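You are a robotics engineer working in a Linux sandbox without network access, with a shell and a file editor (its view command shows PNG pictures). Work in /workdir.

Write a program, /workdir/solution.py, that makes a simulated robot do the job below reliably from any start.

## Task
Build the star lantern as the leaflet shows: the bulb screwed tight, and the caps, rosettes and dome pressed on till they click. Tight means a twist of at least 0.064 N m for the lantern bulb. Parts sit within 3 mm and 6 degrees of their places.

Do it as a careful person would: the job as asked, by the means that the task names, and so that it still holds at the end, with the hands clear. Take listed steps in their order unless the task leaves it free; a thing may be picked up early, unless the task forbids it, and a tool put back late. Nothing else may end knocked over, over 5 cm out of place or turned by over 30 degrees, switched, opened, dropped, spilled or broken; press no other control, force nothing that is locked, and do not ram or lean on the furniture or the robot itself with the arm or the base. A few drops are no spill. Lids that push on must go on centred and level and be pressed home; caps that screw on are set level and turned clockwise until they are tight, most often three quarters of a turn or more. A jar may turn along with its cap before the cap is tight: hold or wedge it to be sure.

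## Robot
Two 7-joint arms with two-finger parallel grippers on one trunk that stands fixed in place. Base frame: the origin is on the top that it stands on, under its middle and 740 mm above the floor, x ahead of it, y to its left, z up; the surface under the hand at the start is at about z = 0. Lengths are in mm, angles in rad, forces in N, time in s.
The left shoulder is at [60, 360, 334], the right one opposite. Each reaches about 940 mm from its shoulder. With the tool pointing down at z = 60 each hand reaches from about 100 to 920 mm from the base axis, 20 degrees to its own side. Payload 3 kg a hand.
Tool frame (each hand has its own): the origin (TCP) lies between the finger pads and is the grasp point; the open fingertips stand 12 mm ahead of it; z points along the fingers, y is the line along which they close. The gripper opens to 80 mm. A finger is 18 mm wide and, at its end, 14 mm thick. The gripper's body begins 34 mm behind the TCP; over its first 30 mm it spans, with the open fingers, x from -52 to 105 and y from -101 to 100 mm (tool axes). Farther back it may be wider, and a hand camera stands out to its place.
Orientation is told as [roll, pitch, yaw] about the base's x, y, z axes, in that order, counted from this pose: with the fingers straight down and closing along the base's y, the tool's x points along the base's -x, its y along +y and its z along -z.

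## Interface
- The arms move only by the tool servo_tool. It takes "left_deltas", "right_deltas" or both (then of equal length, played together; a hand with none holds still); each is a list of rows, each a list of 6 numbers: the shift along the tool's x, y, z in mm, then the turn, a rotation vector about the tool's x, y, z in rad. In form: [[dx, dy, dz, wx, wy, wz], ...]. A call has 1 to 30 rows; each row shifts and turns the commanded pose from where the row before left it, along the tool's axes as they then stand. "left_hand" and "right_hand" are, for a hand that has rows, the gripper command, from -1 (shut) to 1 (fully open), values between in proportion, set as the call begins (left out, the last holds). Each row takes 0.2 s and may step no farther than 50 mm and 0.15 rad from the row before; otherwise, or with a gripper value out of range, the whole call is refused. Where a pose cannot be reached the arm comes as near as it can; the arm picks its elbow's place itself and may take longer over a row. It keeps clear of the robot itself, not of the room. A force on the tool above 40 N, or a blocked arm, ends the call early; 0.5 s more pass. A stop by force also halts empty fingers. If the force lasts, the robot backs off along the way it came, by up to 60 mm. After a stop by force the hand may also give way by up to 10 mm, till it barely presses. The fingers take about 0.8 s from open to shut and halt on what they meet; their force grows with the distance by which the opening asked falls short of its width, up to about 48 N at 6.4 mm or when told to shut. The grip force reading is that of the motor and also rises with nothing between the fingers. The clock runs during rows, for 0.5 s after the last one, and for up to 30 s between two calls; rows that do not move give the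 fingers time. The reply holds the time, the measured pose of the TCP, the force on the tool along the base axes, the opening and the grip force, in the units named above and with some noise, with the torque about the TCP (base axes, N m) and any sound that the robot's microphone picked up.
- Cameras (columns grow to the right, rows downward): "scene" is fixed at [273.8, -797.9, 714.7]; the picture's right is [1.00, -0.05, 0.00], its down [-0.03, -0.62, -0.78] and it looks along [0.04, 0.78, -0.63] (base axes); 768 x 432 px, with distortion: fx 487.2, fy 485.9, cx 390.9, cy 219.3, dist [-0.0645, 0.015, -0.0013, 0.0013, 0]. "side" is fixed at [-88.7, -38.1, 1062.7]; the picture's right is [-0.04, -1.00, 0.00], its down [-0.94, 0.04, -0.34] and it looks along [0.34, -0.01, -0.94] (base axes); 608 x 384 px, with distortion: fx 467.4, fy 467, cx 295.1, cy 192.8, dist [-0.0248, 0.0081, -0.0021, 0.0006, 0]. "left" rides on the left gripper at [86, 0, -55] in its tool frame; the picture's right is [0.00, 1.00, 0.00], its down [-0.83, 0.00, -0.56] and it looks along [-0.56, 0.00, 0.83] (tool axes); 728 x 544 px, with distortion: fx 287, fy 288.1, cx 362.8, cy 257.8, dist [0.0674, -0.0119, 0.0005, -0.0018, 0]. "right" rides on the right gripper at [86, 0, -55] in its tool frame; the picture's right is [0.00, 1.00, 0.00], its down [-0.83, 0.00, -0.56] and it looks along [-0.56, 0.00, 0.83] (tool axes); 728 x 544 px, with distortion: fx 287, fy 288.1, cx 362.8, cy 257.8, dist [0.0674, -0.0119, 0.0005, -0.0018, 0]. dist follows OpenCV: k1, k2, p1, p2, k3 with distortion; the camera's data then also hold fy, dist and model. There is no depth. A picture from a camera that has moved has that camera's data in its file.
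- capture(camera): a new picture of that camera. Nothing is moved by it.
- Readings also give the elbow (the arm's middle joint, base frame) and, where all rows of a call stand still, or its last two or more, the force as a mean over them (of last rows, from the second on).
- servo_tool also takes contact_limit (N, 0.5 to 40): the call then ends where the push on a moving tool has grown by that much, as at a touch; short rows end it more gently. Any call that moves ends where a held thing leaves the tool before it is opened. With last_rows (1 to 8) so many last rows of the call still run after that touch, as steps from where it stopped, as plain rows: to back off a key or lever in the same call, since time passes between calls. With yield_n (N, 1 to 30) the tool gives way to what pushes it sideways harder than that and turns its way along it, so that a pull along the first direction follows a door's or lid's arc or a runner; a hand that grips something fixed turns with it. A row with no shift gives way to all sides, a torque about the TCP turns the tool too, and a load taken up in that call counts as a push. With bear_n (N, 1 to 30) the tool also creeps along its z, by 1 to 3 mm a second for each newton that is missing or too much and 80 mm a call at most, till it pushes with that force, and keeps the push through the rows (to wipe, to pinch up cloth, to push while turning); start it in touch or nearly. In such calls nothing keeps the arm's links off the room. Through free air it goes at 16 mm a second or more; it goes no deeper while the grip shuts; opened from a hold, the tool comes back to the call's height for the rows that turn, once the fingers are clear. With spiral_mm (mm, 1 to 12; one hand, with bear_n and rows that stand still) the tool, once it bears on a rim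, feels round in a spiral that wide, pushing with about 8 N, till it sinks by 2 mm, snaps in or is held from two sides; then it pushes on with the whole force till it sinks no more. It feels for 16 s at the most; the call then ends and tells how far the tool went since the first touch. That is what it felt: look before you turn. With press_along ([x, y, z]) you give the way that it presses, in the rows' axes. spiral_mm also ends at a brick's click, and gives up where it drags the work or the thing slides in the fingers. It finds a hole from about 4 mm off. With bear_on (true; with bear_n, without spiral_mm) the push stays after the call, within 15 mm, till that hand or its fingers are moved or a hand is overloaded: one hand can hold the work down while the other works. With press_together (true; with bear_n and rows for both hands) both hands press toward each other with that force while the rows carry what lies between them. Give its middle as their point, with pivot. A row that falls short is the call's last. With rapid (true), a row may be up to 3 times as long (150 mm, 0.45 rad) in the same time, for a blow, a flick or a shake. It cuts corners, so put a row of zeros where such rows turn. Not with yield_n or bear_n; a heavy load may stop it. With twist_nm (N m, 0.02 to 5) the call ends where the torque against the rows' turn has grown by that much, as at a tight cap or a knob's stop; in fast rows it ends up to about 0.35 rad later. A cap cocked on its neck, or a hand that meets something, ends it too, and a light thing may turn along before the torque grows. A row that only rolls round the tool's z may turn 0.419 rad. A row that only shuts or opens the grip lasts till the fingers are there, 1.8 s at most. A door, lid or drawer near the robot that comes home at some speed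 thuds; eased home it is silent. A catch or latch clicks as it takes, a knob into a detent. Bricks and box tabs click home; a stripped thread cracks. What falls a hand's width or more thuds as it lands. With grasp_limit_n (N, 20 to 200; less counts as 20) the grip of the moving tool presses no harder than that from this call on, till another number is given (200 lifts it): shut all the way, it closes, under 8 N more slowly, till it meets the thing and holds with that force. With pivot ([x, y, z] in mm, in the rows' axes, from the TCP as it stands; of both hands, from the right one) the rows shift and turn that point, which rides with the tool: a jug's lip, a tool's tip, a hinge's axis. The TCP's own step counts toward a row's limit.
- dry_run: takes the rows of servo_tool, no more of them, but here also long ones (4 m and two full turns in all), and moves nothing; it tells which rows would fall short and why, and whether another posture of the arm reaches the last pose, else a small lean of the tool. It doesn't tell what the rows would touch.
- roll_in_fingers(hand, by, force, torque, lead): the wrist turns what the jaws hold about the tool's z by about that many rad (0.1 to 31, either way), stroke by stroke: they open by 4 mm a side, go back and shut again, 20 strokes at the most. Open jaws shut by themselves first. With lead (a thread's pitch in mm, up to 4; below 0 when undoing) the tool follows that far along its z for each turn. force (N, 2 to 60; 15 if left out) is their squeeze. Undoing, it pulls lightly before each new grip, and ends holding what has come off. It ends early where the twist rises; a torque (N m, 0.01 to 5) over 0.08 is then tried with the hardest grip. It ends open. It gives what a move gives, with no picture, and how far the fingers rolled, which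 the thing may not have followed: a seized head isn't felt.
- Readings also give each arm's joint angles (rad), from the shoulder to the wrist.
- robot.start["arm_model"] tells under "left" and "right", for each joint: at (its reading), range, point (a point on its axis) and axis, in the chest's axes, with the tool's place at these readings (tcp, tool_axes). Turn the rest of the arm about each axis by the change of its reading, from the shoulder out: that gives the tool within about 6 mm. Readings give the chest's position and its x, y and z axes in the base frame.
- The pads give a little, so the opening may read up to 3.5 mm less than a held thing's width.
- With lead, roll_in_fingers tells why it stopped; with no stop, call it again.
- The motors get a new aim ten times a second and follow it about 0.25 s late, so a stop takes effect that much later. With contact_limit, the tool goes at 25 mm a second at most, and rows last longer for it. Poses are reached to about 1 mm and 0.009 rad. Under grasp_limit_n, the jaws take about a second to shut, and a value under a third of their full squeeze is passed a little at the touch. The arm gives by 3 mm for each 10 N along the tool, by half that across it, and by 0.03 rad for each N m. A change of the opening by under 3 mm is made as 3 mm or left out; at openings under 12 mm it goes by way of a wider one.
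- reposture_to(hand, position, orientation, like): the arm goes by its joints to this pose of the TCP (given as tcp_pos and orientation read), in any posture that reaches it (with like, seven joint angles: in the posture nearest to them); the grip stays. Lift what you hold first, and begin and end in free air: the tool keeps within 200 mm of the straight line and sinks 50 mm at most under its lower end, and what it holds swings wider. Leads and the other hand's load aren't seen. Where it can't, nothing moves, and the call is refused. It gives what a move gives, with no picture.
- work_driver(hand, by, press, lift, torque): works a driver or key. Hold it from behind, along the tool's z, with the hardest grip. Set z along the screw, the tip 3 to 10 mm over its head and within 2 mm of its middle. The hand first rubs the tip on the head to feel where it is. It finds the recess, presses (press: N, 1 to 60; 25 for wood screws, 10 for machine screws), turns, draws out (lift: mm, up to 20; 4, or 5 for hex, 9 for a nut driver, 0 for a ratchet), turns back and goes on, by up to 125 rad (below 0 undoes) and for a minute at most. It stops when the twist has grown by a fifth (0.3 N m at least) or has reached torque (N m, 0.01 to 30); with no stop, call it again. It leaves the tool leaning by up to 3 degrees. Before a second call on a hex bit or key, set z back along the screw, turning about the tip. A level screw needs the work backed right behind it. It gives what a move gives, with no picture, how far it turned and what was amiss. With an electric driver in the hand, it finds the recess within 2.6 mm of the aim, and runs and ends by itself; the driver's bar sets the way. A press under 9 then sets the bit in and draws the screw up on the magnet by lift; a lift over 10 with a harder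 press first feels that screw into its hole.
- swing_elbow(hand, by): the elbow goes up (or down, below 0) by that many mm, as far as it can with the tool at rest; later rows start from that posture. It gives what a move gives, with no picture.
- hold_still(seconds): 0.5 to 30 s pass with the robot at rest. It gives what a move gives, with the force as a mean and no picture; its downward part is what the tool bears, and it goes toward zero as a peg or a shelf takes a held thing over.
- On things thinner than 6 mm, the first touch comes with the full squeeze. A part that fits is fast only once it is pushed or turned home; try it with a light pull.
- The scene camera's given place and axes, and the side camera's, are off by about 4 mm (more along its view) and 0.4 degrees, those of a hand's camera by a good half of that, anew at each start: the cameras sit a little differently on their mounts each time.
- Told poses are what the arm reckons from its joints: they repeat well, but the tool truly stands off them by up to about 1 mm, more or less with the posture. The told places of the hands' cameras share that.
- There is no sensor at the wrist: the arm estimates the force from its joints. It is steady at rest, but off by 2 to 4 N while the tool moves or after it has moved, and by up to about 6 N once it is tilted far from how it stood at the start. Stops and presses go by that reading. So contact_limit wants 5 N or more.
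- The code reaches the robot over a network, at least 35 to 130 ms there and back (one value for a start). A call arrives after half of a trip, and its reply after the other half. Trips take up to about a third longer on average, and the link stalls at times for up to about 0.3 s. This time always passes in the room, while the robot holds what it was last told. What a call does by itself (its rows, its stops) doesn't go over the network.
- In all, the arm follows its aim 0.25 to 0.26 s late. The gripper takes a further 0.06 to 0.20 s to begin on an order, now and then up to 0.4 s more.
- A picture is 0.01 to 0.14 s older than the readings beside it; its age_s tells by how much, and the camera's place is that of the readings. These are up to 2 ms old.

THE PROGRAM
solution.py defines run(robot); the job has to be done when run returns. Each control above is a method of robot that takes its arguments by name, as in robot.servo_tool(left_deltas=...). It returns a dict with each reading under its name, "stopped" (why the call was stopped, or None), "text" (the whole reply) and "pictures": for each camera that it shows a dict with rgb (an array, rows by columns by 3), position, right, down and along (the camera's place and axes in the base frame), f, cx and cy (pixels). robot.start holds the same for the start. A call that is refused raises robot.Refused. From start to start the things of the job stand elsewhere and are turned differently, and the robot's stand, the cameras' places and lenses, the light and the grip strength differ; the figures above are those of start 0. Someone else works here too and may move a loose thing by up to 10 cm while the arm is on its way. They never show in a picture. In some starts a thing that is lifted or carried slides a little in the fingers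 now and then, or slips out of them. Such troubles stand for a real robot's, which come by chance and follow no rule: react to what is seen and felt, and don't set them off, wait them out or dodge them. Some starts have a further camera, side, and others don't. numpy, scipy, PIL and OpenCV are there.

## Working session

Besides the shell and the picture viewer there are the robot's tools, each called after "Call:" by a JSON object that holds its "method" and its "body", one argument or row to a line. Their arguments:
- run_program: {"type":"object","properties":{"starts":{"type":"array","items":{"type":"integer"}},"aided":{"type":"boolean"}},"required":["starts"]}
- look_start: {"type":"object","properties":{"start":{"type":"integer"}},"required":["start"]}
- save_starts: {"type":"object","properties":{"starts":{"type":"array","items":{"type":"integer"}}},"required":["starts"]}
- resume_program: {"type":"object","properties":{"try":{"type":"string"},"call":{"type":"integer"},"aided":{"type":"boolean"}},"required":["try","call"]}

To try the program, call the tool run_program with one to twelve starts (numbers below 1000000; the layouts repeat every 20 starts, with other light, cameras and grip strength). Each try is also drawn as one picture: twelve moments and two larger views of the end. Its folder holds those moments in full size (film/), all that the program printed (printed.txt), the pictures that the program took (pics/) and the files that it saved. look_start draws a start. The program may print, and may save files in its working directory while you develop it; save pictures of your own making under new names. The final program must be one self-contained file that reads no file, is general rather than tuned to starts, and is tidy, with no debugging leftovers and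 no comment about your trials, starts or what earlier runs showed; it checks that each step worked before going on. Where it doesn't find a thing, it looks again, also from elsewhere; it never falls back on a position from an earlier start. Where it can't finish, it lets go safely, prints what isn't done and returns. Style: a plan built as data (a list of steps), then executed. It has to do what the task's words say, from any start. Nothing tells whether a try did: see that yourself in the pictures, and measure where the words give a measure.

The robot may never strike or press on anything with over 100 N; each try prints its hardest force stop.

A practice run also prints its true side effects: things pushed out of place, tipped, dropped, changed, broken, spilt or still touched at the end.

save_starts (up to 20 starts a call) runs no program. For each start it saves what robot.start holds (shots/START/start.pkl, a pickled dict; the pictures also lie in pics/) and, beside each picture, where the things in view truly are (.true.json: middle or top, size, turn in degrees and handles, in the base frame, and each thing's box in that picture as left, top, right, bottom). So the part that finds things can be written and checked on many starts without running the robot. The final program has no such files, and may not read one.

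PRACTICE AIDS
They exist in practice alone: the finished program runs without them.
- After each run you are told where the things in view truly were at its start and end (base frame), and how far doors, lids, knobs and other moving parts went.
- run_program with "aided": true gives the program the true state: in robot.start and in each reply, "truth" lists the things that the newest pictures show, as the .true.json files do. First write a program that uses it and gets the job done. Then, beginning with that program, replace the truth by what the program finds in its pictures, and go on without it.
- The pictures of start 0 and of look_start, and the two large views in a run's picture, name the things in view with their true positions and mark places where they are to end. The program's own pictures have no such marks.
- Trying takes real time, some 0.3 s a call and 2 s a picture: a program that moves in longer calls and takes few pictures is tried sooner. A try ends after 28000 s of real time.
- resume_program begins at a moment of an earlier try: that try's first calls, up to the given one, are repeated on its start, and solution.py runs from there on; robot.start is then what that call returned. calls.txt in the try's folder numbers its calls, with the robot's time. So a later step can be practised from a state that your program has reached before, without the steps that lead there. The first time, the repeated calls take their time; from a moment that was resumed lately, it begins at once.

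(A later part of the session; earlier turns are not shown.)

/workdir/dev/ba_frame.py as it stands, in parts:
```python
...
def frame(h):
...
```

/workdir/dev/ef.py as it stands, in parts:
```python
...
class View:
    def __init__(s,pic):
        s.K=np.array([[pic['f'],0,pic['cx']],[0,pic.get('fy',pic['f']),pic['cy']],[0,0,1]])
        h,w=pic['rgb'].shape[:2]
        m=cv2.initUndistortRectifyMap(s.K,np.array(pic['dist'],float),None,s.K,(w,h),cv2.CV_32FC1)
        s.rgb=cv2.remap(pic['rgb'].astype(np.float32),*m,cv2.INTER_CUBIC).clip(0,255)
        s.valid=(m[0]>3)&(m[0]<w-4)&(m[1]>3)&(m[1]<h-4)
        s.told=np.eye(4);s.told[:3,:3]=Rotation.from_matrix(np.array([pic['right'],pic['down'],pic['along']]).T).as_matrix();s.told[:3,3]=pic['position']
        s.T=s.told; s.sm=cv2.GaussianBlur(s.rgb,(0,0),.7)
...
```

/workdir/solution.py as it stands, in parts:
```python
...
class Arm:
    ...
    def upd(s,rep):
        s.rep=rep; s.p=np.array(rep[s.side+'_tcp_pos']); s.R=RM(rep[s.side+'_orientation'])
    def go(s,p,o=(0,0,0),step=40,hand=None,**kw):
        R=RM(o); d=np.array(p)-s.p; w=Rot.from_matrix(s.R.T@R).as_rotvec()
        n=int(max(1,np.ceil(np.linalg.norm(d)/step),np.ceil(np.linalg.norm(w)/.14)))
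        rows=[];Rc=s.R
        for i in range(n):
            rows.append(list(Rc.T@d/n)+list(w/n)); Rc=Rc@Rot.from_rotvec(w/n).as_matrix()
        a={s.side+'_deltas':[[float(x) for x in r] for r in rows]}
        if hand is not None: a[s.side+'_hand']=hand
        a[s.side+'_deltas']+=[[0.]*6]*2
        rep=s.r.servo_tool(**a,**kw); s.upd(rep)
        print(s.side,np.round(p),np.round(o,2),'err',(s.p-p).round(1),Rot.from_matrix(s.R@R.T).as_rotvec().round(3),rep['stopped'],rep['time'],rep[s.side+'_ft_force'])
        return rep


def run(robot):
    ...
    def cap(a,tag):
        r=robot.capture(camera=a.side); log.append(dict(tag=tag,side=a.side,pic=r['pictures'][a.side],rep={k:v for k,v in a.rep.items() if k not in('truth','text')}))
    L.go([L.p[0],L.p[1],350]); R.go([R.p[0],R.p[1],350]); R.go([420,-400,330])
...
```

View /workdir/tmp/a.png

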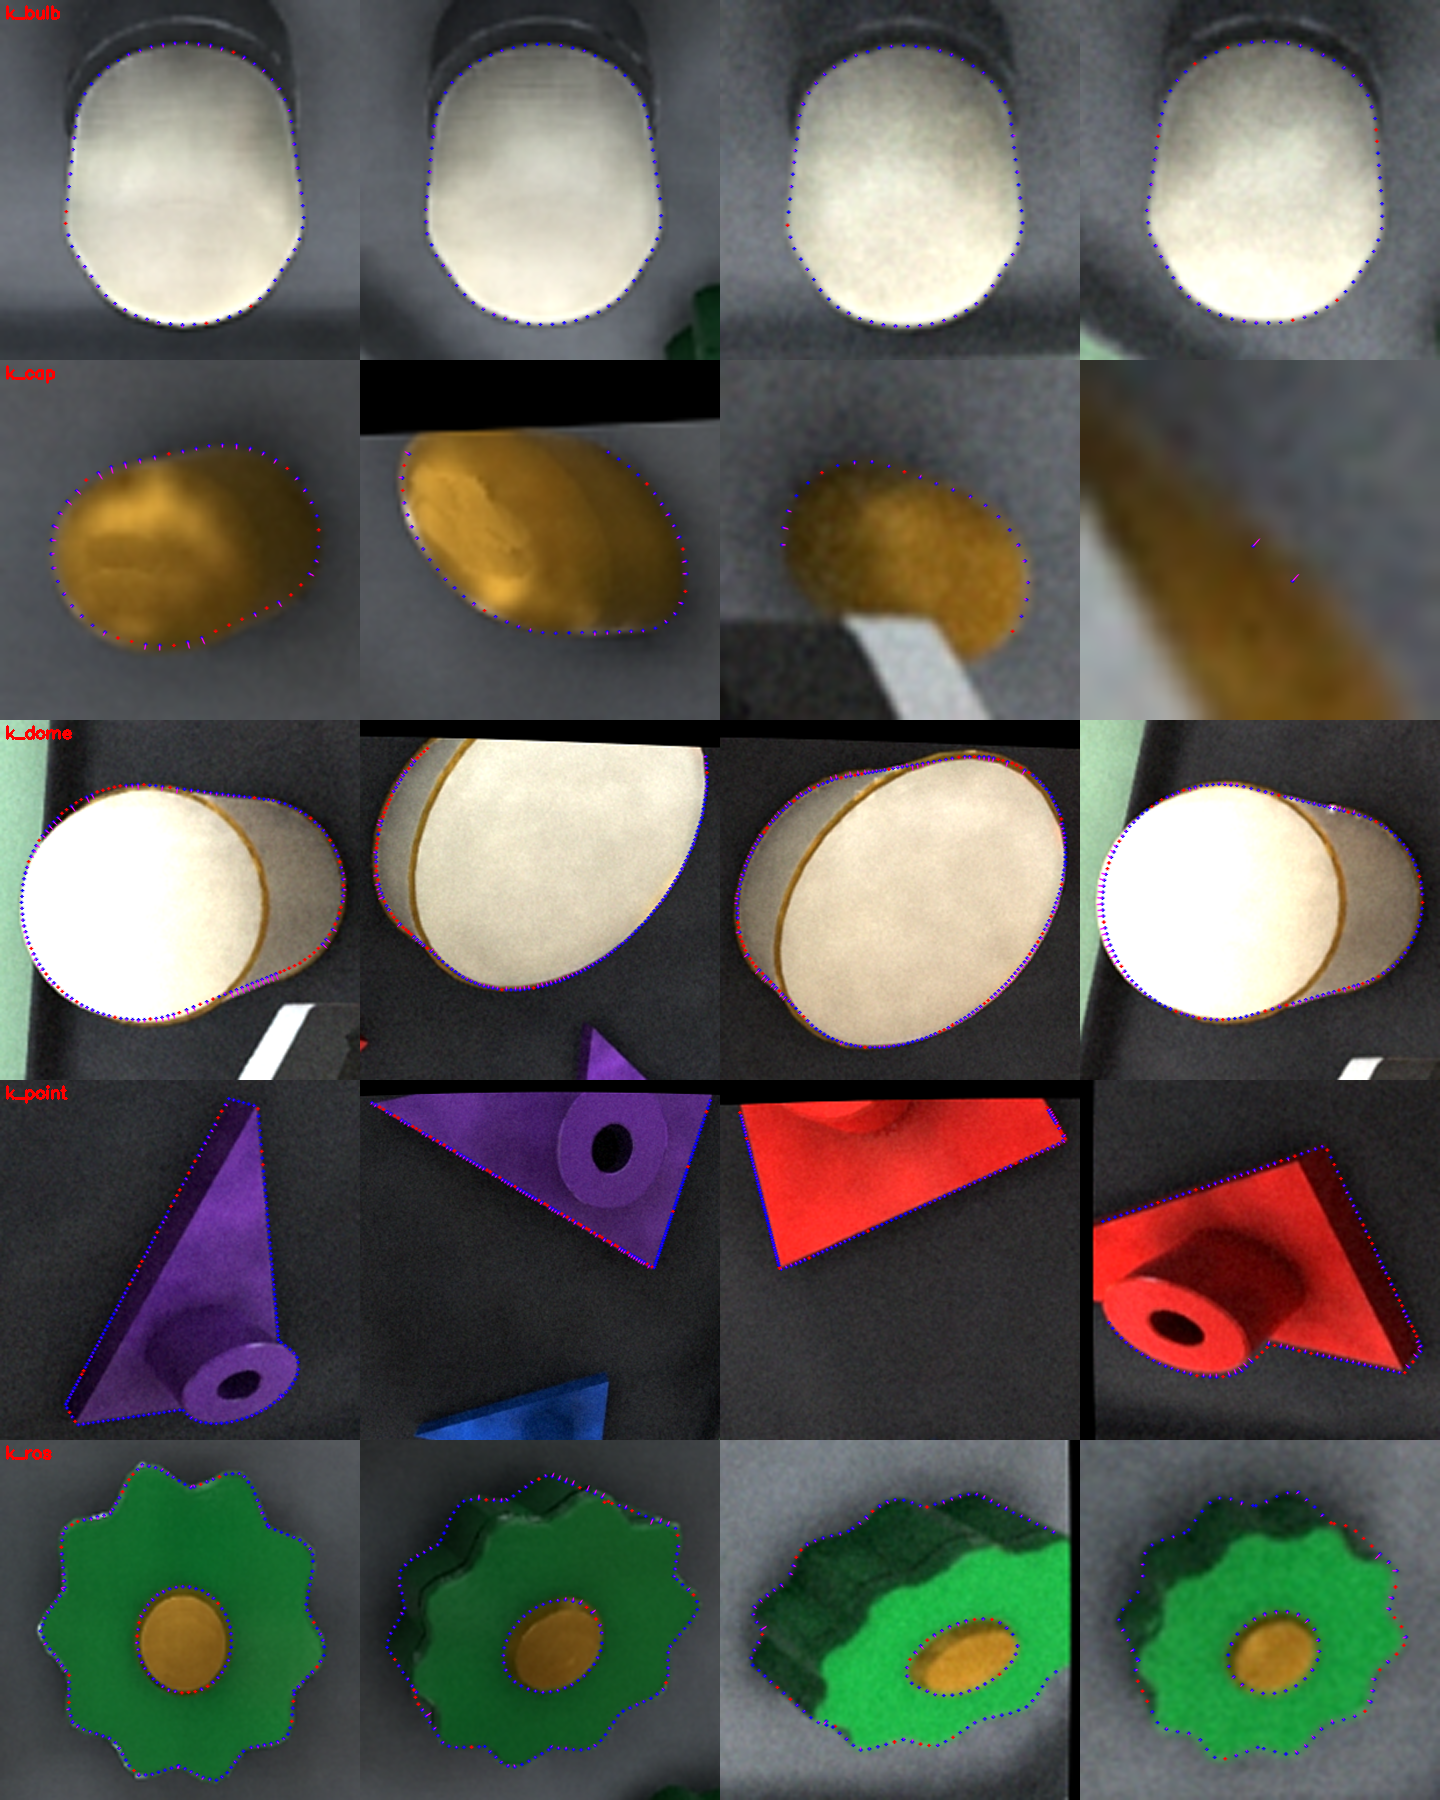

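```bash
cd /workdir
cat > dev/core.py <<'E'
"""Builds the star lantern with two arms and their hand cameras.

Lengths are in mm and angles in rad. A pose is a 4 x 4 matrix. An aim is where a
hand is sent: (x, y, z, yaw, lean), lean being a turn about the line along which
the fingers close that lifts the camera's side of the hand.
"""
from collections import namedtuple
from dataclasses import dataclass, field

import cv2
import numpy as np
from numpy.linalg import inv, norm
from scipy.spatial.transform import Rotation

TURN = 2 * np.pi


class Setback(Exception):
    """An attempt went wrong and may be made again."""


# --------------------------------------------------------------------------- geometry

def make_pose(place=(0, 0, 0), turn=(0, 0, 0)):
    pose = np.eye(4)
    pose[:3, :3] = Rotation.from_rotvec(turn).as_matrix()
    pose[:3, 3] = place
    return pose


def upright(x, y, z, yaw=0.0):
    return make_pose((x, y, z), (0, 0, yaw))


def aim_pose(aim):
    return upright(*aim[:4]) @ make_pose(turn=(0, aim[4] + np.pi, 0))


def apply(pose, points):
    return points @ pose[:3, :3].T + pose[:3, 3]


def yaw_of(pose):
    return np.arctan2(pose[1, 0], pose[0, 0])


def wrap(angle, period=TURN):
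    return (angle + period / 2) % period - period / 2


def polar(radius, angle):
    return np.stack([radius * np.cos(angle), radius * np.sin(angle)], -1)


def lathe(profile, at=(0, 0), sides=24):
    angles = np.arange(sides) * TURN / sides
    return np.vstack([np.c_[polar(r, angles) + at, np.full(sides, z)] for r, z in profile])


def prism(corners, bottom, top):
    return np.array([[x, y, z] for z in (bottom, top) for x, y in corners], float)


def hoop(section, pieces):
    return [np.array([[*polar(r, TURN * (k + end) / pieces), z] for r, z in section for end in (0, 1)])
            for k in range(pieces)]


# --------------------------------------------------------------------------- shapes
# A shape is a list of convex solids, each (corner points, paint).

BARE, FLOOR, BRASS, WHITE, GREEN, RED, ORANGE, YELLOW, BLUE, PURPLE, UNSEEN = range(11)

# Weights of red, green and blue under which a paint stands out from what lies around it.
PAINT_KEYS = {BRASS: (1, 0, -1), WHITE: (2, -2, 0), GREEN: (-1, 1, 0), RED: (1, -.5, -.5),
              ORANGE: (1, 0, -1), YELLOW: (.5, .5, -1), BLUE: (-1, 0, 1), PURPLE: (.3, -1, .7)}

TRAY_Z, FLOOR_Z = 4.0, 14.5
STAR_RADIUS, TALL_PEG_RADIUS, SHORT_PEG_RADIUS = 115.5, 57.9, 85.9


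def frame_shape():
    """The frame about its middle, with x toward the hanging loop."""
    solids = [(lathe([(120, FLOOR_Z)], sides=40), FLOOR), (lathe([(12, FLOOR_Z), (12, 27)]), UNSEEN)]
    brass = hoop([(118.8, FLOOR_Z), (124.4, 20.7), (125.8, 20), (125.8, 10.7)], 60)
    brass += hoop([(20.1, FLOOR_Z), (20.1, 22.7), (21.3, 22.7), (23.6, 20.4), (23.6, FLOOR_Z)], 24)
    for k in range(5):
        first, last = polar(STAR_RADIUS, k * TURN / 5), polar(STAR_RADIUS, (k + 2) * TURN / 5)
        across = (first + last) / norm(first + last)
        knots = np.linspace(first, last, 6)
        section = ((1.3, FLOOR_Z), (1.3, 18.4), (.4, 21))
        brass += [np.array([[*(end + side * half * across), z] for end in knots[j:j + 2]
                            for side in (1, -1) for half, z in section]) for j in range(5)]
        for radius, angle, top in ((TALL_PEG_RADIUS, k, 43), (SHORT_PEG_RADIUS, k + .5, 24.9)):
            brass.append(lathe([(2.8, FLOOR_Z), (2.8, top - 2.3), (1.6, top)],
                               polar(radius, angle * TURN / 5), 12))
    return solids + [(points, BRASS) for points in brass]


def point_shape(paint):
    """A star point about the foot of its hole, with x toward its tip."""
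    return [(prism([(48.7, 0), (-19.5, 22.8), (-19.5, -22.8)], 0, 6.9), paint),
            (lathe([(10.1, 6.9), (10.1, 20.1)]), paint)]


def rosette_shape():
    """A rosette about the middle of its foot, with x toward a lobe."""
    lobe = ((0, 0), (17.7, -1), (20, -.28), (20.7, 0), (20, .28), (17.7, 1))
    lobes = [prism([polar(r, (k + share / 2) * TURN / 10) for r, share in lobe], 0, 16) for k in range(10)]
    return [(points, GREEN) for points in lobes] + [(lathe([(6.9, 16), (6.4, 18.2)]), BRASS)]


def finger_shape(opening):
    """What the hand hides from its own camera, in the tool frame."""
    solids = [prism([(x, y) for x in (-20, 22) for y in (-100, 100)], -42, -35)]
    for side in (1, -1):
        solids.append(prism([(x, side * (opening / 2 + y)) for x in (-10.5, 10.5) for y in (-1.5, 16)], -11, 13))
        solids.append(np.array([(x, side * (opening / 2 + y), z) for x in (-12, 12)
                                for y, z in ((0, -10), (17, 0), (0, -40), (29, -30), (29, -40))]))
    return [(points, UNSEEN) for points in solids]


def placed(shape, pose):
    return [(apply(pose, points), paint) for points, paint in shape]


FRAME = frame_shape()
CAP = [(lathe([(7.8, 0), (7.8, 12.9), (6.9, 15), (3, 17)]), BRASS)]
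BULB = [(lathe([(11.4, 13.4), (12.6, 15.2), (12.6, 30.4), (10, 35.7)]), WHITE)]
DOME = [(lathe([(27.6, 0), (27.6, 44.8), (20, 49), (8, 52)], sides=36), WHITE)]
ROSETTE = rosette_shape()


# --------------------------------------------------------------------------- pictures

class View:
    """An undistorted picture with its camera's pose and the solids that hide parts of it."""

    def __init__(self, picture, mount, hidden=()):
        self.focal = np.array([picture["f"], picture.get("fy", picture["f"])])
        self.centre = np.array([picture["cx"], picture["cy"]])
        height, width = picture["rgb"].shape[:2]
        lens = np.eye(3)
        lens[[0, 1], [0, 1]], lens[:2, 2] = self.focal, self.centre
        bend = np.array(picture.get("dist", np.zeros(5)), float)
        cols, rows = cv2.initUndistortRectifyMap(lens, bend, None, lens, (width, height), cv2.CV_32FC1)
        straight = cv2.remap(picture["rgb"].astype(np.float32), cols, rows, cv2.INTER_CUBIC)
        self.rgb = cv2.GaussianBlur(straight.clip(0, 255), (0, 0), .7)
        self.valid = (cols > 3) & (cols < width - 4) & (rows > 3) & (rows < height - 4)
        axes = np.transpose([picture["right"], picture["down"], picture["along"]])
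        self.told = make_pose(picture["position"], Rotation.from_matrix(axes).as_rotvec())
        self.pose = self.told @ mount
        self.hidden = list(hidden)

    def pixels(self, seen):
        """Pixels of points given in the camera's frame."""
        return seen[:, :2] / np.maximum(seen[:, 2:], 1e-3) * self.focal + self.centre

    def paint(self, solids):
        """Draws solids, the lowest first. Returns the paint at each pixel and each solid's outline."""
        solids = list(solids)
        order = sorted(range(len(solids)), key=lambda k: solids[k][0][:, 2].max())
        solids += self.hidden
        order += range(len(order), len(solids))
        canvas, outlines, to_camera = np.zeros(self.valid.shape, np.uint8), {}, inv(self.pose)
        for k in order:
            seen = apply(to_camera, solids[k][0])
            if seen[:, 2].min() > 10:
                corners = self.pixels(seen)
                outlines[k] = cv2.convexHull(corners.astype(np.float32), returnPoints=False)[:, 0]
                cv2.fillConvexPoly(canvas, np.round(corners[outlines[k]] * 16).astype(np.int32), solids[k][1], 8, 4)
        canvas[~self.valid] = UNSEEN
        return canvas, outlines


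def read_at(image, pixels, method=cv2.INTER_LINEAR, outside=0):
    pixels = pixels.astype(np.float32)
    return cv2.remap(image, pixels[..., 0], pixels[..., 1], method, borderValue=outside)


def outline_samples(view, shape, pose, others, spacing=4):
    """Points of the shape's visible outline: their place on the shape, pixel, outward normal and paint."""
    canvas, outlines = view.paint(placed(shape, pose) + list(others))
    to_camera, rows = inv(view.pose) @ pose, [np.zeros((0, 6))]
    for k, (points, paint) in enumerate(shape):
        if k in outlines and paint in PAINT_KEYS:
            corners = points[np.r_[outlines[k], outlines[k][0]]]
            sides = np.diff(view.pixels(apply(to_camera, corners)), axis=0)
            lengths = norm(sides, axis=1) + 1e-9
            ends = np.r_[0, np.cumsum(lengths)]
            stations = np.arange(spacing / 2, ends[-1], max(spacing, ends[-1] / 400))
            side = np.searchsorted(ends, stations) - 1
            spots = np.transpose([np.interp(stations, ends, axis) for axis in corners.T])
            normals = sides[side, ::-1] * (1, -1) / lengths[side, None]
            rows.append(np.c_[spots, normals, np.full(len(side), paint)])
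    rows = np.vstack(rows)
    spots, normals, paints = rows[:, :3], rows[:, 3:5], rows[:, 5].astype(int)
    pixels = view.pixels(apply(to_camera, spots))
    if len(rows):
        probes = pixels[:, None] + normals[:, None] * np.array([-.8, 1.8, 3])[:, None]
        drawn = read_at(canvas, probes, cv2.INTER_NEAREST, UNSEEN)
        inside, beyond = drawn[:, 0], drawn[:, 1:]
        plain = (beyond == BARE) | (beyond == FLOOR) & (paints != WHITE)[:, None]
        keep = (inside == paints) & (plain | (beyond == GREEN) & (paints == BRASS)[:, None]).all(1)
        spots, pixels, normals, paints = spots[keep], pixels[keep], normals[keep], paints[keep]
    return spots, pixels, normals, paints


def edge_offsets(view, pixels, normals, paints, reach):
    """How far outward of each sample its paint ends in the picture (pixels), and where that was found."""
    steps = np.arange(-reach - 1, reach + 1.01, .5)
    colours = read_at(view.rgb, pixels[:, None] + normals[:, None] * steps[:, None])
    light = colours.sum(2) + 45
    key = (colours * np.array([PAINT_KEYS[paint] for paint in paints])[:, None]).sum(2) / light
    key += (paints == WHITE)[:, None] * np.log(light) / 3
    fall, steps = key[:, :-2] - key[:, 2:], steps[1:-1]
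    score = fall.clip(0) * norm(colours[:, :-2] - colours[:, 2:], axis=2)
    peak = np.argmax((score * np.exp(-.5 * (steps / reach) ** 2))[:, 1:-1], 1) + 1
    each = np.arange(len(peak))
    before, at, after = score[each, peak - 1], score[each, peak], score[each, peak + 1]
    found = (at >= before) & (at >= after) & (fall[each, peak] > .012)
    return steps[peak] + .25 * (before - after) / np.minimum(before - 2 * at + after, -1e-9), found


Fit = namedtuple("Fit", "pose mount matched share")


def fit(views, shape, pose, slack, others=(), reaches=(9, 6, 4, 3, 3), mount_slack=np.zeros(6)):
    """Moves a shape until its outline lies on the edges in the pictures.

    slack tells how far the shape may be off along and about its own axes, and mount_slack
    the same for the camera on its hand. Returns the pose, the camera's correction, and the
    number and share of outline samples that lie on an edge.
    """
    slack = np.maximum(np.r_[slack, mount_slack], 1e-6)
    mount, moved, matched, total = inv(views[0].told) @ views[0].pose, np.zeros(12), 0, 0
    for reach in reaches:
        slopes, misses, total = [np.zeros((0, 12))], [np.zeros(0)], 0
        for view in views:
            spots, pixels, normals, paints = outline_samples(view, shape, pose, others)
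            total += len(spots)
            if len(spots):
                offsets, found = edge_offsets(view, pixels, normals, paints, reach)
                to_camera = inv(view.pose) @ pose
                seen, gain = apply(to_camera, spots), normals * view.focal
                pull = np.c_[gain, -(gain * seen[:, :2]).sum(1) / seen[:, 2]] / seen[:, 2:]
                own = pull @ to_camera[:3, :3]
                slopes.append(np.c_[own, np.cross(spots, own), -pull, -np.cross(seen, pull)][found] * slack)
                misses.append(offsets[found])
        slopes, misses, step = np.vstack(slopes), np.concatenate(misses), np.zeros(12)
        for softness in (reach, reach / 2, reach / 4, reach / 4):
            weighted = slopes.T * (.5 / (1 + ((misses - slopes @ step) / softness) ** 2))
            step = np.linalg.solve(weighted @ slopes + np.eye(12), weighted @ misses - moved)
        matched = int((np.abs(misses - slopes @ step) < 1.5).sum())
        moved, step = moved + step, step * slack
        pose, mount = pose @ make_pose(step[:3], step[3:6]), mount @ make_pose(step[6:9], step[9:])
        for view in views:
            view.pose = view.told @ mount
    return Fit(pose, mount, matched, matched / max(total, 1))


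# --------------------------------------------------------------------------- arms

class Arm:
    """One arm with its gripper and camera."""

    def __init__(self, robot, side):
        self.robot, self.side = robot, side
        self.sign = 1 if side == "left" else -1
        self.base = np.array(robot.start["arm_model"][side]["point"][0][:2])
        self.mount = np.eye(4)
        self.aim = np.zeros(5)
        self.sounds = ""
        self.read(robot.start)

    def read(self, reply):
        side = self.side
        self.reply = reply
        self.pose = make_pose(reply[side + "_tcp_pos"])
        self.pose[:3, :3] = Rotation.from_euler("xyz", reply[side + "_orientation"]).as_matrix() * (-1, 1, -1)
        self.opening = reply[side + "_gripper_width"]
        self.force = np.array(reply[side + "_ft_force"])
        yaw = self.aim[3] + wrap(np.arctan2(-self.pose[0, 1], self.pose[1, 1]) - self.aim[3])
        self.aim = np.r_[self.pose[:3, 3], yaw, np.arctan2(self.pose[2, 0], -self.pose[2, 2])]
        return reply

    def rows(self, aims, stride):
        """Rows for servo_tool that lead through the aims in straight lines."""
        rows, aim, pose = [], self.aim, self.pose
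        for goal in np.array(aims, float):
            count = int(max(norm(goal[:3] - aim[:3]) / stride, norm(goal[3:] - aim[3:]) / .135)) + 1
            for between in np.linspace(aim, goal, count + 1)[1:]:
                step = inv(pose) @ aim_pose(between)
                rows.append([*map(float, step[:3, 3]), *map(float, Rotation.from_matrix(step[:3, :3]).as_rotvec())])
                pose = pose @ step
            aim = goal
        return rows

    def servo(self, rows, opening=None, **options):
        options[self.side + "_deltas"] = rows
        if opening is not None:
            options[self.side + "_hand"] = float(np.clip(opening / 40 - 1, -1, 1))
        return self.read(self.robot.servo_tool(**options))

    def move(self, *aims, stride=45, settle=1, **options):
        rows = self.rows(aims, stride) + [[0.0] * 6] * settle
        for first in range(0, len(rows), 15):
            if self.servo(rows[first:first + 15], **options)["stopped"]:
                break
        return self.reply

    def grip(self, opening, **options):
        return self.servo([[0.0] * 6] * 2, opening, **options)

    def look(self):
        picture = self.robot.capture(camera=self.side)["pictures"][self.side]
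        return View(picture, self.mount, placed(finger_shape(self.opening), self.pose))
E
cat > dev/dbg.py <<'E'


# ---- development helpers
import pickle, re, time
LOG = open('log.txt', 'w')
np.set_printoptions(precision=2, suppress=True, linewidth=200)
def log(*a): print(*a, file=LOG, flush=True)
STD = ('time', 'left_', 'right_', 'chest', 'left joints', 'right joints')
def extra(rep): return ' | '.join(l for l in rep['text'].split('\n') if not l.startswith(STD))
_read = Arm.read
def read(self, reply):
    _read(self, reply)
    s = self.side
    log(f"  {reply['time']:.1f} {s[0]} {self.aim} w{self.opening} g{reply[s+'_finger_force']} F{self.force} T{np.array(reply[s+'_ft_torque'])} {extra(reply)}")
    return reply
Arm.read = read
def overlay(view, shape, pose, others=(), k=2):
    im = cv2.resize(view.rgb[..., ::-1].astype(np.uint8), None, fx=k, fy=k, interpolation=cv2.INTER_CUBIC)
    for p in outline_samples(view, shape, pose, others)[1]:
        cv2.circle(im, tuple(int(v) for v in np.round(((p + .5) * k - .5) * 16)), 16, (255, 0, 255), -1, cv2.LINE_AA, 4)
    return im
def six(T): return np.r_[T[:3, 3], np.degrees(Rotation.from_matrix(T[:3, :3]).as_rotvec())]
E
cat > dev/exp1.py <<'E'

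def truth_frame(T):
    f=T[0]; a=np.radians(f['yaw']+90); return upright(*(np.array(f['centre'][:2])-polar(8.5,a)),0,a)
def calibrate(A,F):
    c=F[:2,3]; V=[]
    A.move([c[0]+60,c[1],250,0,.3],settle=2);V.append(A.look())
    for y in (0,-A.sign*1.3,-A.sign*2.6):
        A.move([*(c+polar(30,y)),110,y,0],settle=2);V.append(A.look())
    A.move([*c,110,0,0])
    r=fit(V,FRAME,F,(5,5,2,.003,.003,.1),reaches=(9,9,6,4,3,3),mount_slack=(3,3,3,.005,.005,.005))
    A.mount=r.mount; log('cal',six(r.pose),six(r.mount),r.matched,r.share); return r.pose
def see_frame(A,F,others=()):
    v=A.look(); r=fit([v],FRAME,F,(5,5,2,.004,.004,.05),others); log('frame',six(r.pose),r.matched,round(r.share,2)); return r.pose
def grasp(A,shape,P,yaw,h,op,**kw):
    x,y=P[:2,3]; V=[]
    A.move([*(P[:2,3]+polar(40,yaw)),100,yaw,0],opening=op,settle=2); V.append(A.look())
    r=fit(V,shape,P,(10,10,0,0,0,.2),reaches=(14,14,9,6,4,3,3)); P=r.pose; log('part',six(P),r.matched,round(r.share,2))
    A.move([*P[:2,3],TRAY_Z+h+30,yaw,0],settle=2); V.append(A.look())
    r=fit(V,shape,P,(10,10,2,0,0,.2)); P=r.pose; log('part',six(P),r.matched,round(r.share,2))
    A.move([*P[:2,3],P[2,3]+h,yaw,0],stride=15)
    A.grip(0,**kw); A.grip(0)
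    H=inv(A.pose)@P; log('expected',H[:3,3])
    A.move(A.aim+[0,0,40,0,0],settle=2); v=A.look()
    r=fit([v],shape,A.pose@H,(1.5,1.5,1.5,.02,.02,.1)); H=inv(A.pose)@r.pose; log('held',H[:3,3],six(r.pose)[3:],r.matched,round(r.share,2))
    cv2.imwrite(f'held{A.reply["time"]:.0f}.png',overlay(v,shape,r.pose))
    return H
def aim_for(seat,H,yaw,dz):
    off=aim_pose([0,0,0,yaw,0])[:3,:3]@H[:3,3]; return np.r_[seat[:3,3]-off+[0,0,dz],yaw,0]
def setup(robot):
    L,R=Arm(robot,'left'),Arm(robot,'right')
    for A in(L,R): A.move([*A.aim[:2],350,0,0])
    for A in(R,L): A.move([400,A.sign*480,320,0,0])
    return L,R
E
cat > dev/exp1run.py <<'E'
def run(robot):
    T=robot.start['truth']; F=truth_frame(T); L,R=setup(robot); c=lambda i:np.array(T[i]['centre'][:2])
    F=calibrate(R,F)
    P=upright(*(c(12)+c(15)-c(14)-polar(4,np.radians(T[6]['yaw']+90))),TRAY_Z)
    H=grasp(R,BULB,P,0,26,45,grasp_limit_n=20)
    R.move([*R.aim[:2],110,0,0],[*F[:2,3],110,0,0],aim_for(F,H,0,35),settle=2)
    F=see_frame(R,F,placed(BULB,R.pose@H))
    R.move(aim_for(F,H,0,30),settle=2)
    R.move(aim_for(F,H,0,5),stride=3,contact_limit=6); R.look()
    for k in range(3):
        R.read(robot.roll_in_fingers(hand='right',by=4.0,force=10,torque=.075,lead=2.0)); R.look()
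    R.grip(50); R.move(R.aim+[0,0,30,0,0],settle=2); see_frame(R,F)
    R.move([*F[:2,3],150,0,0])
    R.move([F[0,3]+190,F[1,3]-130,150,0,-.1]); R.look()
    R.move([380,-120,200,1.57,0],[380,-120,200,1.57,-.8])
    L.move([380,20,260,0,0]); R.look()
    L.move([380,20,260,1.57,0]); R.look()
E
cat dev/core.py dev/dbg.py dev/exp1.py dev/exp1run.py > solution.py
```

```text
(no output)
```

Call:
{"method": "run_program", "body": {
  "starts": [1],
  "aided": true
}}

```text
start 1: the program ran to its end; ended at 126 s after 46 calls; force stops 0; side effects: none; picture: runs/006_start1/film.png
truly, at the start (base frame, mm): lantern frame middle [331.0, -36.0, 22.0], turned -89.0 degrees; red star point middle [403.0, 227.0, 14.0], turned -91.0 degrees; yellow star point middle [253.0, 369.0, 14.0], turned -109.0 degrees; blue star point middle [422.0, 330.0, 14.0], turned -96.0 degrees; orange star point middle [242.0, 260.0, 14.0], turned -87.0 degrees; purple star point middle [337.0, 352.0, 14.0], turned -106.0 degrees; brass cap middle [277.0, -254.0, 13.0], turned -85.0 degrees; brass cap middle [230.0, -294.0, 13.0], turned -85.0 degrees; brass cap middle [281.0, -329.0, 13.0], turned -85.0 degrees; brass cap middle [238.0, -373.0, 13.0], turned -85.0 degrees; brass cap middle [291.0, -404.0, 13.0], turned -85.0 degrees; green rosette middle [411.0, -245.0, 14.0], turned -85.0 degrees; green rosette middle [420.0, -314.0, 14.0], turned -68.0 degrees; green rosette middle [342.0, -253.0, 14.0], turned -51.0 degrees; green rosette middle [346.0, -323.0, 14.0], turned -34.0 degrees; green rosette middle [355.0, -393.0, 14.0], turned -17.0 degrees
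truly, at the end (base frame, mm): lantern frame middle [330.0, -39.0, 22.0], turned -89.0 degrees; red star point middle [403.0, 227.0, 14.0], turned -91.0 degrees; yellow star point middle [253.0, 369.0, 14.0], turned -109.0 degrees; blue star point middle [422.0, 330.0, 14.0], turned -96.0 degrees; orange star point middle [242.0, 260.0, 14.0], turned -87.0 degrees; purple star point middle [337.0, 352.0, 14.0], turned -106.0 degrees; brass cap middle [277.0, -254.0, 13.0], turned -85.0 degrees; brass cap middle [230.0, -294.0, 13.0], turned -85.0 degrees; brass cap middle [281.0, -329.0, 13.0], turned -85.0 degrees; brass cap middle [238.0, -373.0, 13.0], turned -85.0 degrees; brass cap middle [291.0, -404.0, 13.0], turned -85.0 degrees; green rosette middle [411.0, -245.0, 14.0], turned -85.0 degrees; green rosette middle [420.0, -314.0, 14.0], turned -68.0 degrees; green rosette middle [342.0, -253.0, 14.0], turned -51.0 degrees; green rosette middle [346.0, -323.0, 14.0], turned -34.0 degrees; green rosette middle [355.0, -393.0, 14.0], turned -17.0 degrees
```

```bash
cd /workdir; d=$(ls -d runs/* | tail -1); tail -n +11 $d/log.txt | cut -c1-420; ls $d $d/pics | grep png | tr '\n' ' '
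```

```text
  21.1 r [316.3  -32.   110.2    0.65  -0.  ] w79.9 g0.0 F[-0.7 -0.2  0.3] T[ 0.01 -0.14  0.  ] 
  22.9 r [322.8 -35.7 110.5  -0.   -0. ] w79.9 g0.1 F[-0.3  0.9  0.2] T[-0.04 -0.09 -0.03] 
cal [321.82 -35.96  -0.69   0.01   0.03   1.31] [ 0.86  0.49 -1.18 -0.17 -0.03 -0.26] 5256 0.9046471600688468
  26.0 r [ 466.   -384.     98.7     0.      0.01] w45.0 g0.1 F[-0.3  0.8 -0.2] T[-0.02 -0.22  0.03] 
part [ 423.54 -382.25    4.     -0.      0.      1.25] 48 0.98
  27.4 r [ 423.7  -382.2    61.2     0.      0.01] w45.0 g0.1 F[-0.4 -1.   0.7] T[ 0.13 -0.19 -0.04] 
part [ 423.63 -382.23    3.49   -0.      0.      2.16] 102 0.98
  28.9 r [ 423.9  -381.9    28.5    -0.01   -0.01] w45.0 g0.0 F[0.2 1.3 0.1] T[-0.06 -0.11  0.02] 
  31.1 r [ 424.   -381.9    28.5    -0.01   -0.01] w24.8 g16.9 F[0.3 1.4 0. ] T[-0.06 -0.11  0.03] 
  32.0 r [ 424.   -381.9    28.5    -0.01   -0.01] w24.8 g17.7 F[0.3 1.4 0.1] T[-0.06 -0.1   0.03] 
expected [ 0.49 -0.33 25.  ]
  33.2 r [ 423.7  -382.3    68.5    -0.01   -0.01] w24.8 g17.5 F[ 0.8  1.1 -0.3] T[-0.06  0.02 -0.05] 
held [ 0.35  0.13 25.13] [-0.31 -0.1   1.83] 23 0.72
  36.7 r [321.8 -35.4  59.1   0.   -0. ] w24.8 g17.6 F[0.2 1.  0.7] T[-0.04 -0.11  0.13] 
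frame [321.85 -36.07  -0.75   0.05  -0.01   1.31] 1410 0.86
  38.1 r [322.  -36.8  54.    0.    0. ] w24.8 g16.9 F[0.5 0.4 1.4] T[-0.05 -0.11  0.02] 
  39.7 r [321.7 -36.5  44.5   0.    0. ] w24.5 g18.1 F[0.6 0.8 1. ] T[-0.1  -0.21 -0.03] stopped in row 5 (right hand): the force on the tool changed by as much as was asked; the commanded pose now lies on the row's line, as far along as the tool got
  59.7 r [320.7  -38.9   43.    -0.84   0.01] w38.3 g0.1 F[ 0.   0.9 -0.6] T[-0.03 -0.17  0.04] fingers rolled: 3.997 | strokes: 3
  79.6 r [320.8  -39.7   42.    -1.68   0.  ] w38.5 g0.0 F[ 0.   0.7 -0.3] T[-0.02 -0.08  0.01] fingers rolled: 3.997 | strokes: 2
  108.2 r [321.5  -39.4   40.6    0.62  -0.01] w38.5 g0.0 F[ 0.   1.2 -0.4] T[-0.03 -0.08 -0.05] fingers rolled: 3.997 | strokes: 3
  109.5 r [321.5  -39.4   40.5    0.62  -0.01] w49.5 g0.1 F[-0.1  1.1 -0.3] T[-0.03 -0.1  -0.04] 
  110.7 r [321.   -39.7   70.8    0.61  -0.01] w49.5 g0.1 F[ 0.8  0.8 -0.1] T[-0.03 -0.04  0.06] 
frame [321.16 -39.45  -0.73   0.06   0.     1.13] 1467 0.86
  112.6 r [322.  -36.4 149.8   0.   -0. ] w49.5 g0.1 F[0.  0.2 0.3] T[ 0.03 -0.1   0.03] 
  114.5 r [ 511.8 -167.   149.1   -0.    -0.1] w49.5 g0.0 F[0.  1.1 0.3] T[-0.21 -0.05  0.14] 
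  118.2 r [ 379.9  -118.9   200.2     1.57   -0.4 ] w49.5 g0.0 F[-0.4  0.5 -0.4] T[ 0.06 -0.11  0.09] 
  119.6 r [ 379.7  -118.8   200.3     1.57   -0.8 ] w49.5 g0.0 F[-0.3  0.3 -2.6] T[ 0.34 -0.11  0.13] 
  122.5 l [380.4  19.4 259.4  -0.    0. ] w79.9 g0.1 F[ 0.   0.6 -0.7] T[ 0.05 -0.04  0.01] 
  126.0 l [380.7   19.9  260.1    1.57   0.  ] w79.9 g0.0 F[-0.1  1.1 -1.5] T[-0.09 -0.01  0.04] 
film.png held33.png 000_left.png 000_right.png 000_scene.png 000_side.png 007_right.png 009_right.png 012_right.png 014_right.png 019_right.png 022_right.png 028_right.png 030_right.png 034_right.png 037_right.png 040_right.png 043_right.png 046_right.png 050_right.png 055_right.png 057_right.png 
```

```bash
cd /workdir; P=runs/006_start1/pics; python3 - <<'E'
import cv2,numpy as np
P='runs/006_start1/pics/'
r=[cv2.resize(cv2.imread(P+n+'_right.png')[250:480,250:480],(364,364),interpolation=cv2.INTER_CUBIC) for n in('028','030','034','037','043','046')]
b=[cv2.imread(P+n+'_right.png') for n in('050','055','057')]
cv2.imwrite('tmp/a.png',np.vstack([np.hstack(r),np.hstack(b)]))
E
```

```text
(no output)
```

View /workdir/tmp/a.png

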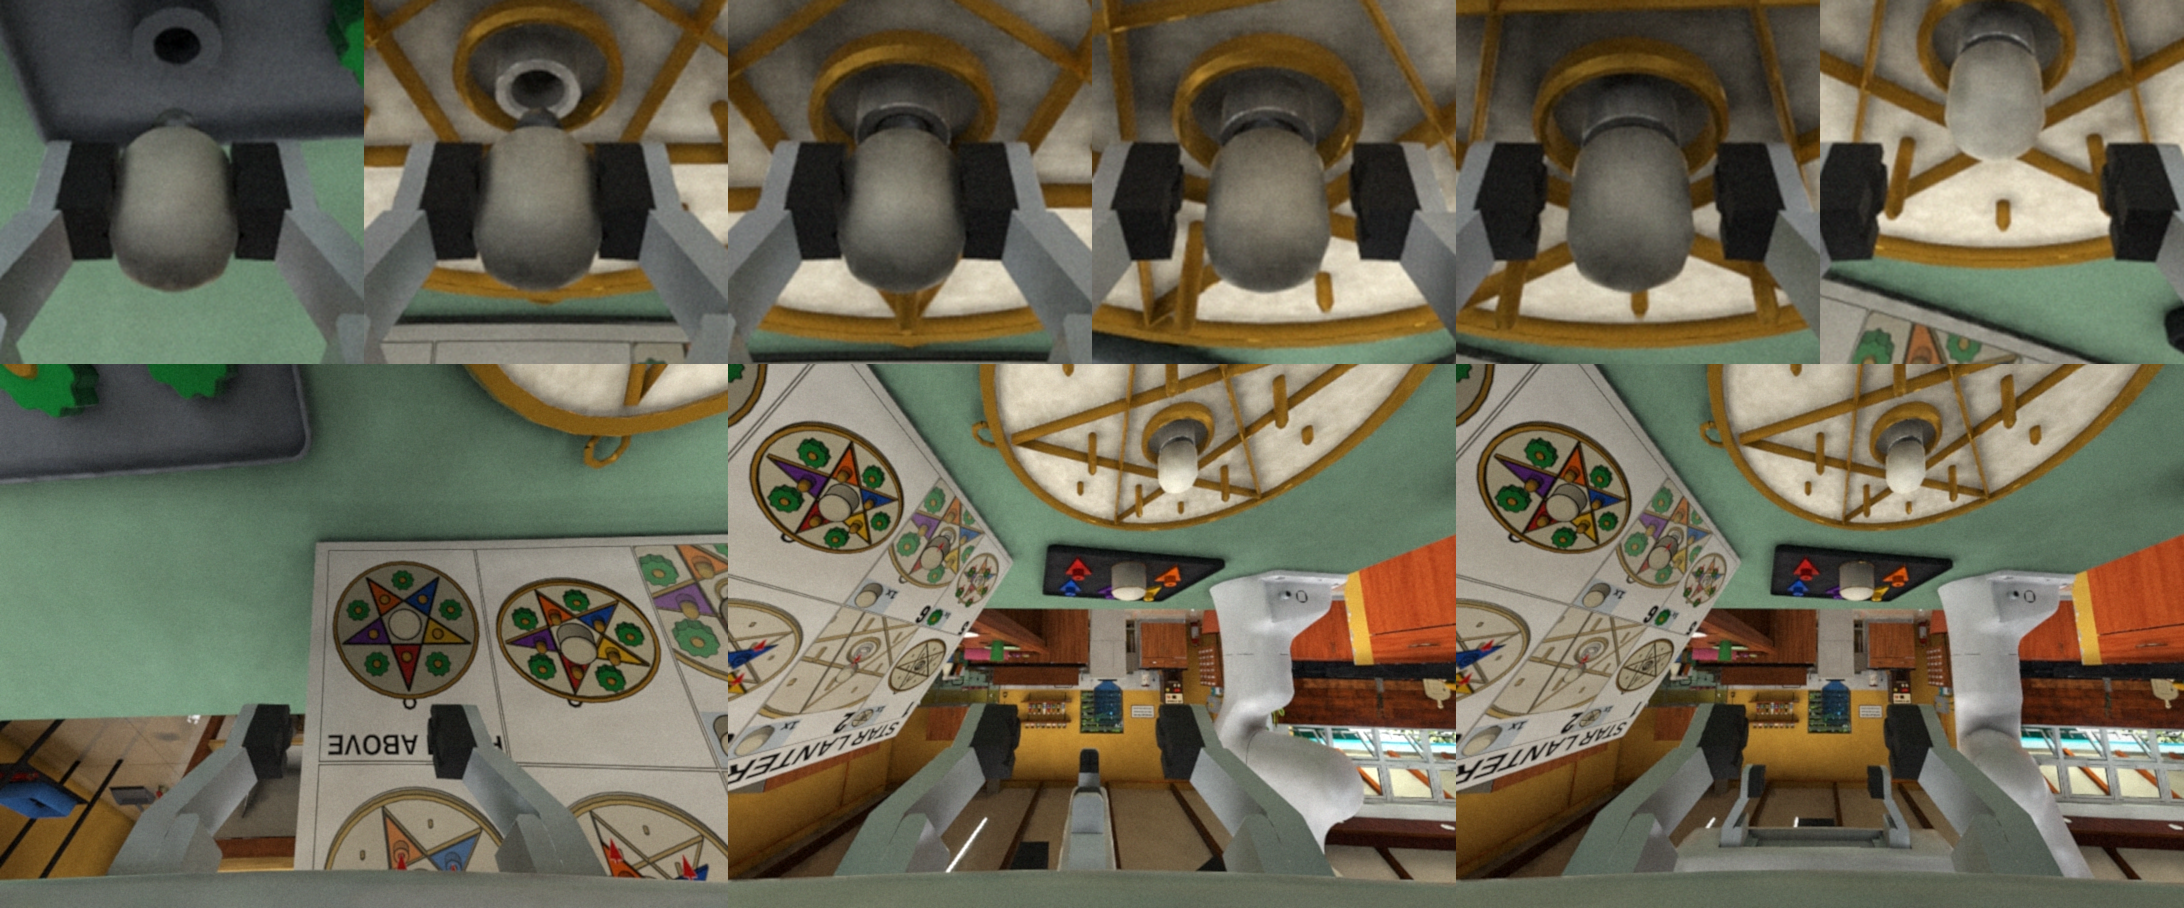

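```bash
cd /workdir; cat > dev/exp1run.py <<'E'
def run(robot):
    T=robot.start['truth']; F=truth_frame(T); L,R=setup(robot); c=lambda i:np.array(T[i]['centre'][:2])
    F=calibrate(R,F)
    R.move([F[0,3]+150,F[1,3]-130,180,0,0]); R.move([535,-177,115,0,0],contact_limit=8); R.look(); R.move([430,-200,150,0,0])
    P=upright(*(c(12)+c(15)-c(14)-polar(4,np.radians(T[6]['yaw']+90))),TRAY_Z)
    H=grasp(R,BULB,P,0,26,45,grasp_limit_n=20)
    R.move([*R.aim[:2],110,0,0],[*F[:2,3],110,0,0],aim_for(F,H,0,35),settle=2)
    F=see_frame(R,F,placed(BULB,R.pose@H))
    R.move(aim_for(F,H,0,30),settle=2)
    R.move(aim_for(F,H,0,5),stride=3,contact_limit=6); R.look()
    for k in range(4):
        R.read(robot.roll_in_fingers(hand='right',by=9.0,force=10,torque=.075,lead=2.0)); F=see_frame(R,F)
    R.grip(50); R.move(R.aim+[0,0,30,0,0],settle=2); see_frame(R,F)
E
cat dev/core.py dev/dbg.py dev/exp1.py dev/exp1run.py > solution.py
```

```text
(no output)
```

Call:
{"method": "run_program", "body": {
  "starts": [1],
  "aided": true
}}

```text
start 1: the program ran to its end; ended at 165 s after 43 calls; force stops 0; side effects: none; picture: runs/007_start1/film.png
truly, at the start (base frame, mm): lantern frame middle [331.0, -36.0, 22.0], turned -89.0 degrees; red star point middle [403.0, 227.0, 14.0], turned -91.0 degrees; yellow star point middle [253.0, 369.0, 14.0], turned -109.0 degrees; blue star point middle [422.0, 330.0, 14.0], turned -96.0 degrees; orange star point middle [242.0, 260.0, 14.0], turned -87.0 degrees; purple star point middle [337.0, 352.0, 14.0], turned -106.0 degrees; brass cap middle [277.0, -254.0, 13.0], turned -85.0 degrees; brass cap middle [230.0, -294.0, 13.0], turned -85.0 degrees; brass cap middle [281.0, -329.0, 13.0], turned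 -85.0 degrees; brass cap middle [238.0, -373.0, 13.0], turned -85.0 degrees; brass cap middle [291.0, -404.0, 13.0], turned -85.0 degrees; green rosette middle [411.0, -245.0, 14.0], turned -85.0 degrees; green rosette middle [420.0, -314.0, 14.0], turned -68.0 degrees; green rosette middle [342.0, -253.0, 14.0], turned -51.0 degrees; green rosette middle [346.0, -323.0, 14.0], turned -34.0 degrees; green rosette middle [355.0, -393.0, 14.0], turned -17.0 degrees
truly, at the end (base frame, mm): lantern frame middle [329.0, -38.0, 22.0], turned -89.0 degrees; red star point middle [403.0, 227.0, 14.0], turned -91.0 degrees; yellow star point middle [253.0, 369.0, 14.0], turned -109.0 degrees; blue star point middle [422.0, 330.0, 14.0], turned -96.0 degrees; orange star point middle [242.0, 260.0, 14.0], turned -87.0 degrees; purple star point middle [337.0, 352.0, 14.0], turned -106.0 degrees; brass cap middle [277.0, -254.0, 13.0], turned -85.0 degrees; brass cap middle [230.0, -294.0, 13.0], turned -85.0 degrees; brass cap middle [281.0, -329.0, 13.0], turned -85.0 degrees; brass cap middle [238.0, -373.0, 13.0], turned -85.0 degrees; brass cap middle [291.0, -404.0, 13.0], turned -85.0 degrees; green rosette middle [411.0, -245.0, 14.0], turned -85.0 degrees; green rosette middle [420.0, -314.0, 14.0], turned -68.0 degrees; green rosette middle [342.0, -253.0, 14.0], turned -51.0 degrees; green rosette middle [346.0, -323.0, 14.0], turned -34.0 degrees; green rosette middle [355.0, -393.0, 14.0], turned -17.0 degrees
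```

```bash
cd /workdir; d=$(ls -d runs/* | tail -1); tail -n 14 $d/log.txt | cut -c1-420; python3 - <<E
import cv2,glob,numpy as np
f=sorted(glob.glob('$d/pics/0*_right.png')); print(f[5:])
im=cv2.imread(f[5]); a=cv2.resize(im[100:400,200:560],None,fx=3,fy=3,interpolation=cv2.INTER_CUBIC)
b=[cv2.resize(cv2.imread(n)[250:480,250:480],(450,450),interpolation=cv2.INTER_CUBIC) for n in f[-5:-1]]
cv2.imwrite('tmp/a.png',np.hstack([a,np.vstack([np.hstack(b[:2]),np.hstack(b[2:])])]))
E
```

```text
frame [321.71 -35.73  -0.43   0.02  -0.07   1.15] 1401 0.85
  45.7 r [321.6 -36.   55.8  -0.    0. ] w24.1 g16.5 F[-0.3  1.1  0.2] T[-0.01  0.    0.  ] 
  47.4 r [321.6 -36.6  45.6  -0.    0. ] w24.1 g16.2 F[0.7 0.9 0.7] T[-0.06 -0.05  0.06] stopped in row 5 (right hand): the force on the tool changed by as much as was asked; the commanded pose now lies on the row's line, as far along as the tool got
  92.4 r [321.5  -37.4   42.6    0.42  -0.01] w38.2 g0.1 F[-0.1  1.8  1. ] T[-0.12 -0.14  0.08] fingers rolled: 9.006 | strokes: 5
frame [321.02 -37.52  -0.4    0.03  -0.08   1.12] 1247 0.79
  136.2 r [320.5  -38.3   40.6    0.84  -0.01] w38.3 g0.1 F[-0.7  1.   0. ] T[ 0.01 -0.2  -0.01] fingers rolled: 9.006 | strokes: 5
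frame [320.75 -37.78  -0.6    0.06  -0.08   1.14] 1209 0.78
  150.2 r [320.2  -38.2   40.1    1.17  -0.01] w38.3 g0.1 F[0.3 0.7 0.9] T[ 0.01 -0.09 -0.11] fingers rolled: 0.559 | strokes: 2 | stopped: the twist at the wrist rose to the torque asked for
frame [320.11 -37.57  -0.47   0.04  -0.02   1.12] 1255 0.77
  162.7 r [320.   -38.5   39.8    1.11  -0.01] w38.2 g0.0 F[-0.7 -0.4  0.9] T[ 0.18 -0.27 -0.02] fingers rolled: 0.035 | strokes: 2 | stopped: the twist at the wrist rose to the torque asked for
frame [320.06 -37.67  -0.43   0.    -0.03   1.14] 1228 0.76
  164.0 r [319.9  -38.5   39.7    1.11  -0.01] w50.2 g0.0 F[-0.7 -0.4  1. ] T[ 0.18 -0.26 -0.02] 
  165.1 r [319.9  -38.7   69.5    1.11  -0.01] w50.2 g0.1 F[-0.9  0.4  0. ] T[-0.06 -0.24 -0.03] 
frame [320.11 -37.64  -0.51   0.07  -0.02   1.16] 1542 0.87
['runs/007_start1/pics/021_right.png', 'runs/007_start1/pics/024_right.png', 'runs/007_start1/pics/026_right.png', 'runs/007_start1/pics/032_right.png', 'runs/007_start1/pics/035_right.png', 'runs/007_start1/pics/038_right.png', 'runs/007_start1/pics/041_right.png', 'runs/007_start1/pics/044_right.png', 'runs/007_start1/pics/047_right.png', 'runs/007_start1/pics/050_right.png', 'runs/007_start1/pics/053_right.png']
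```

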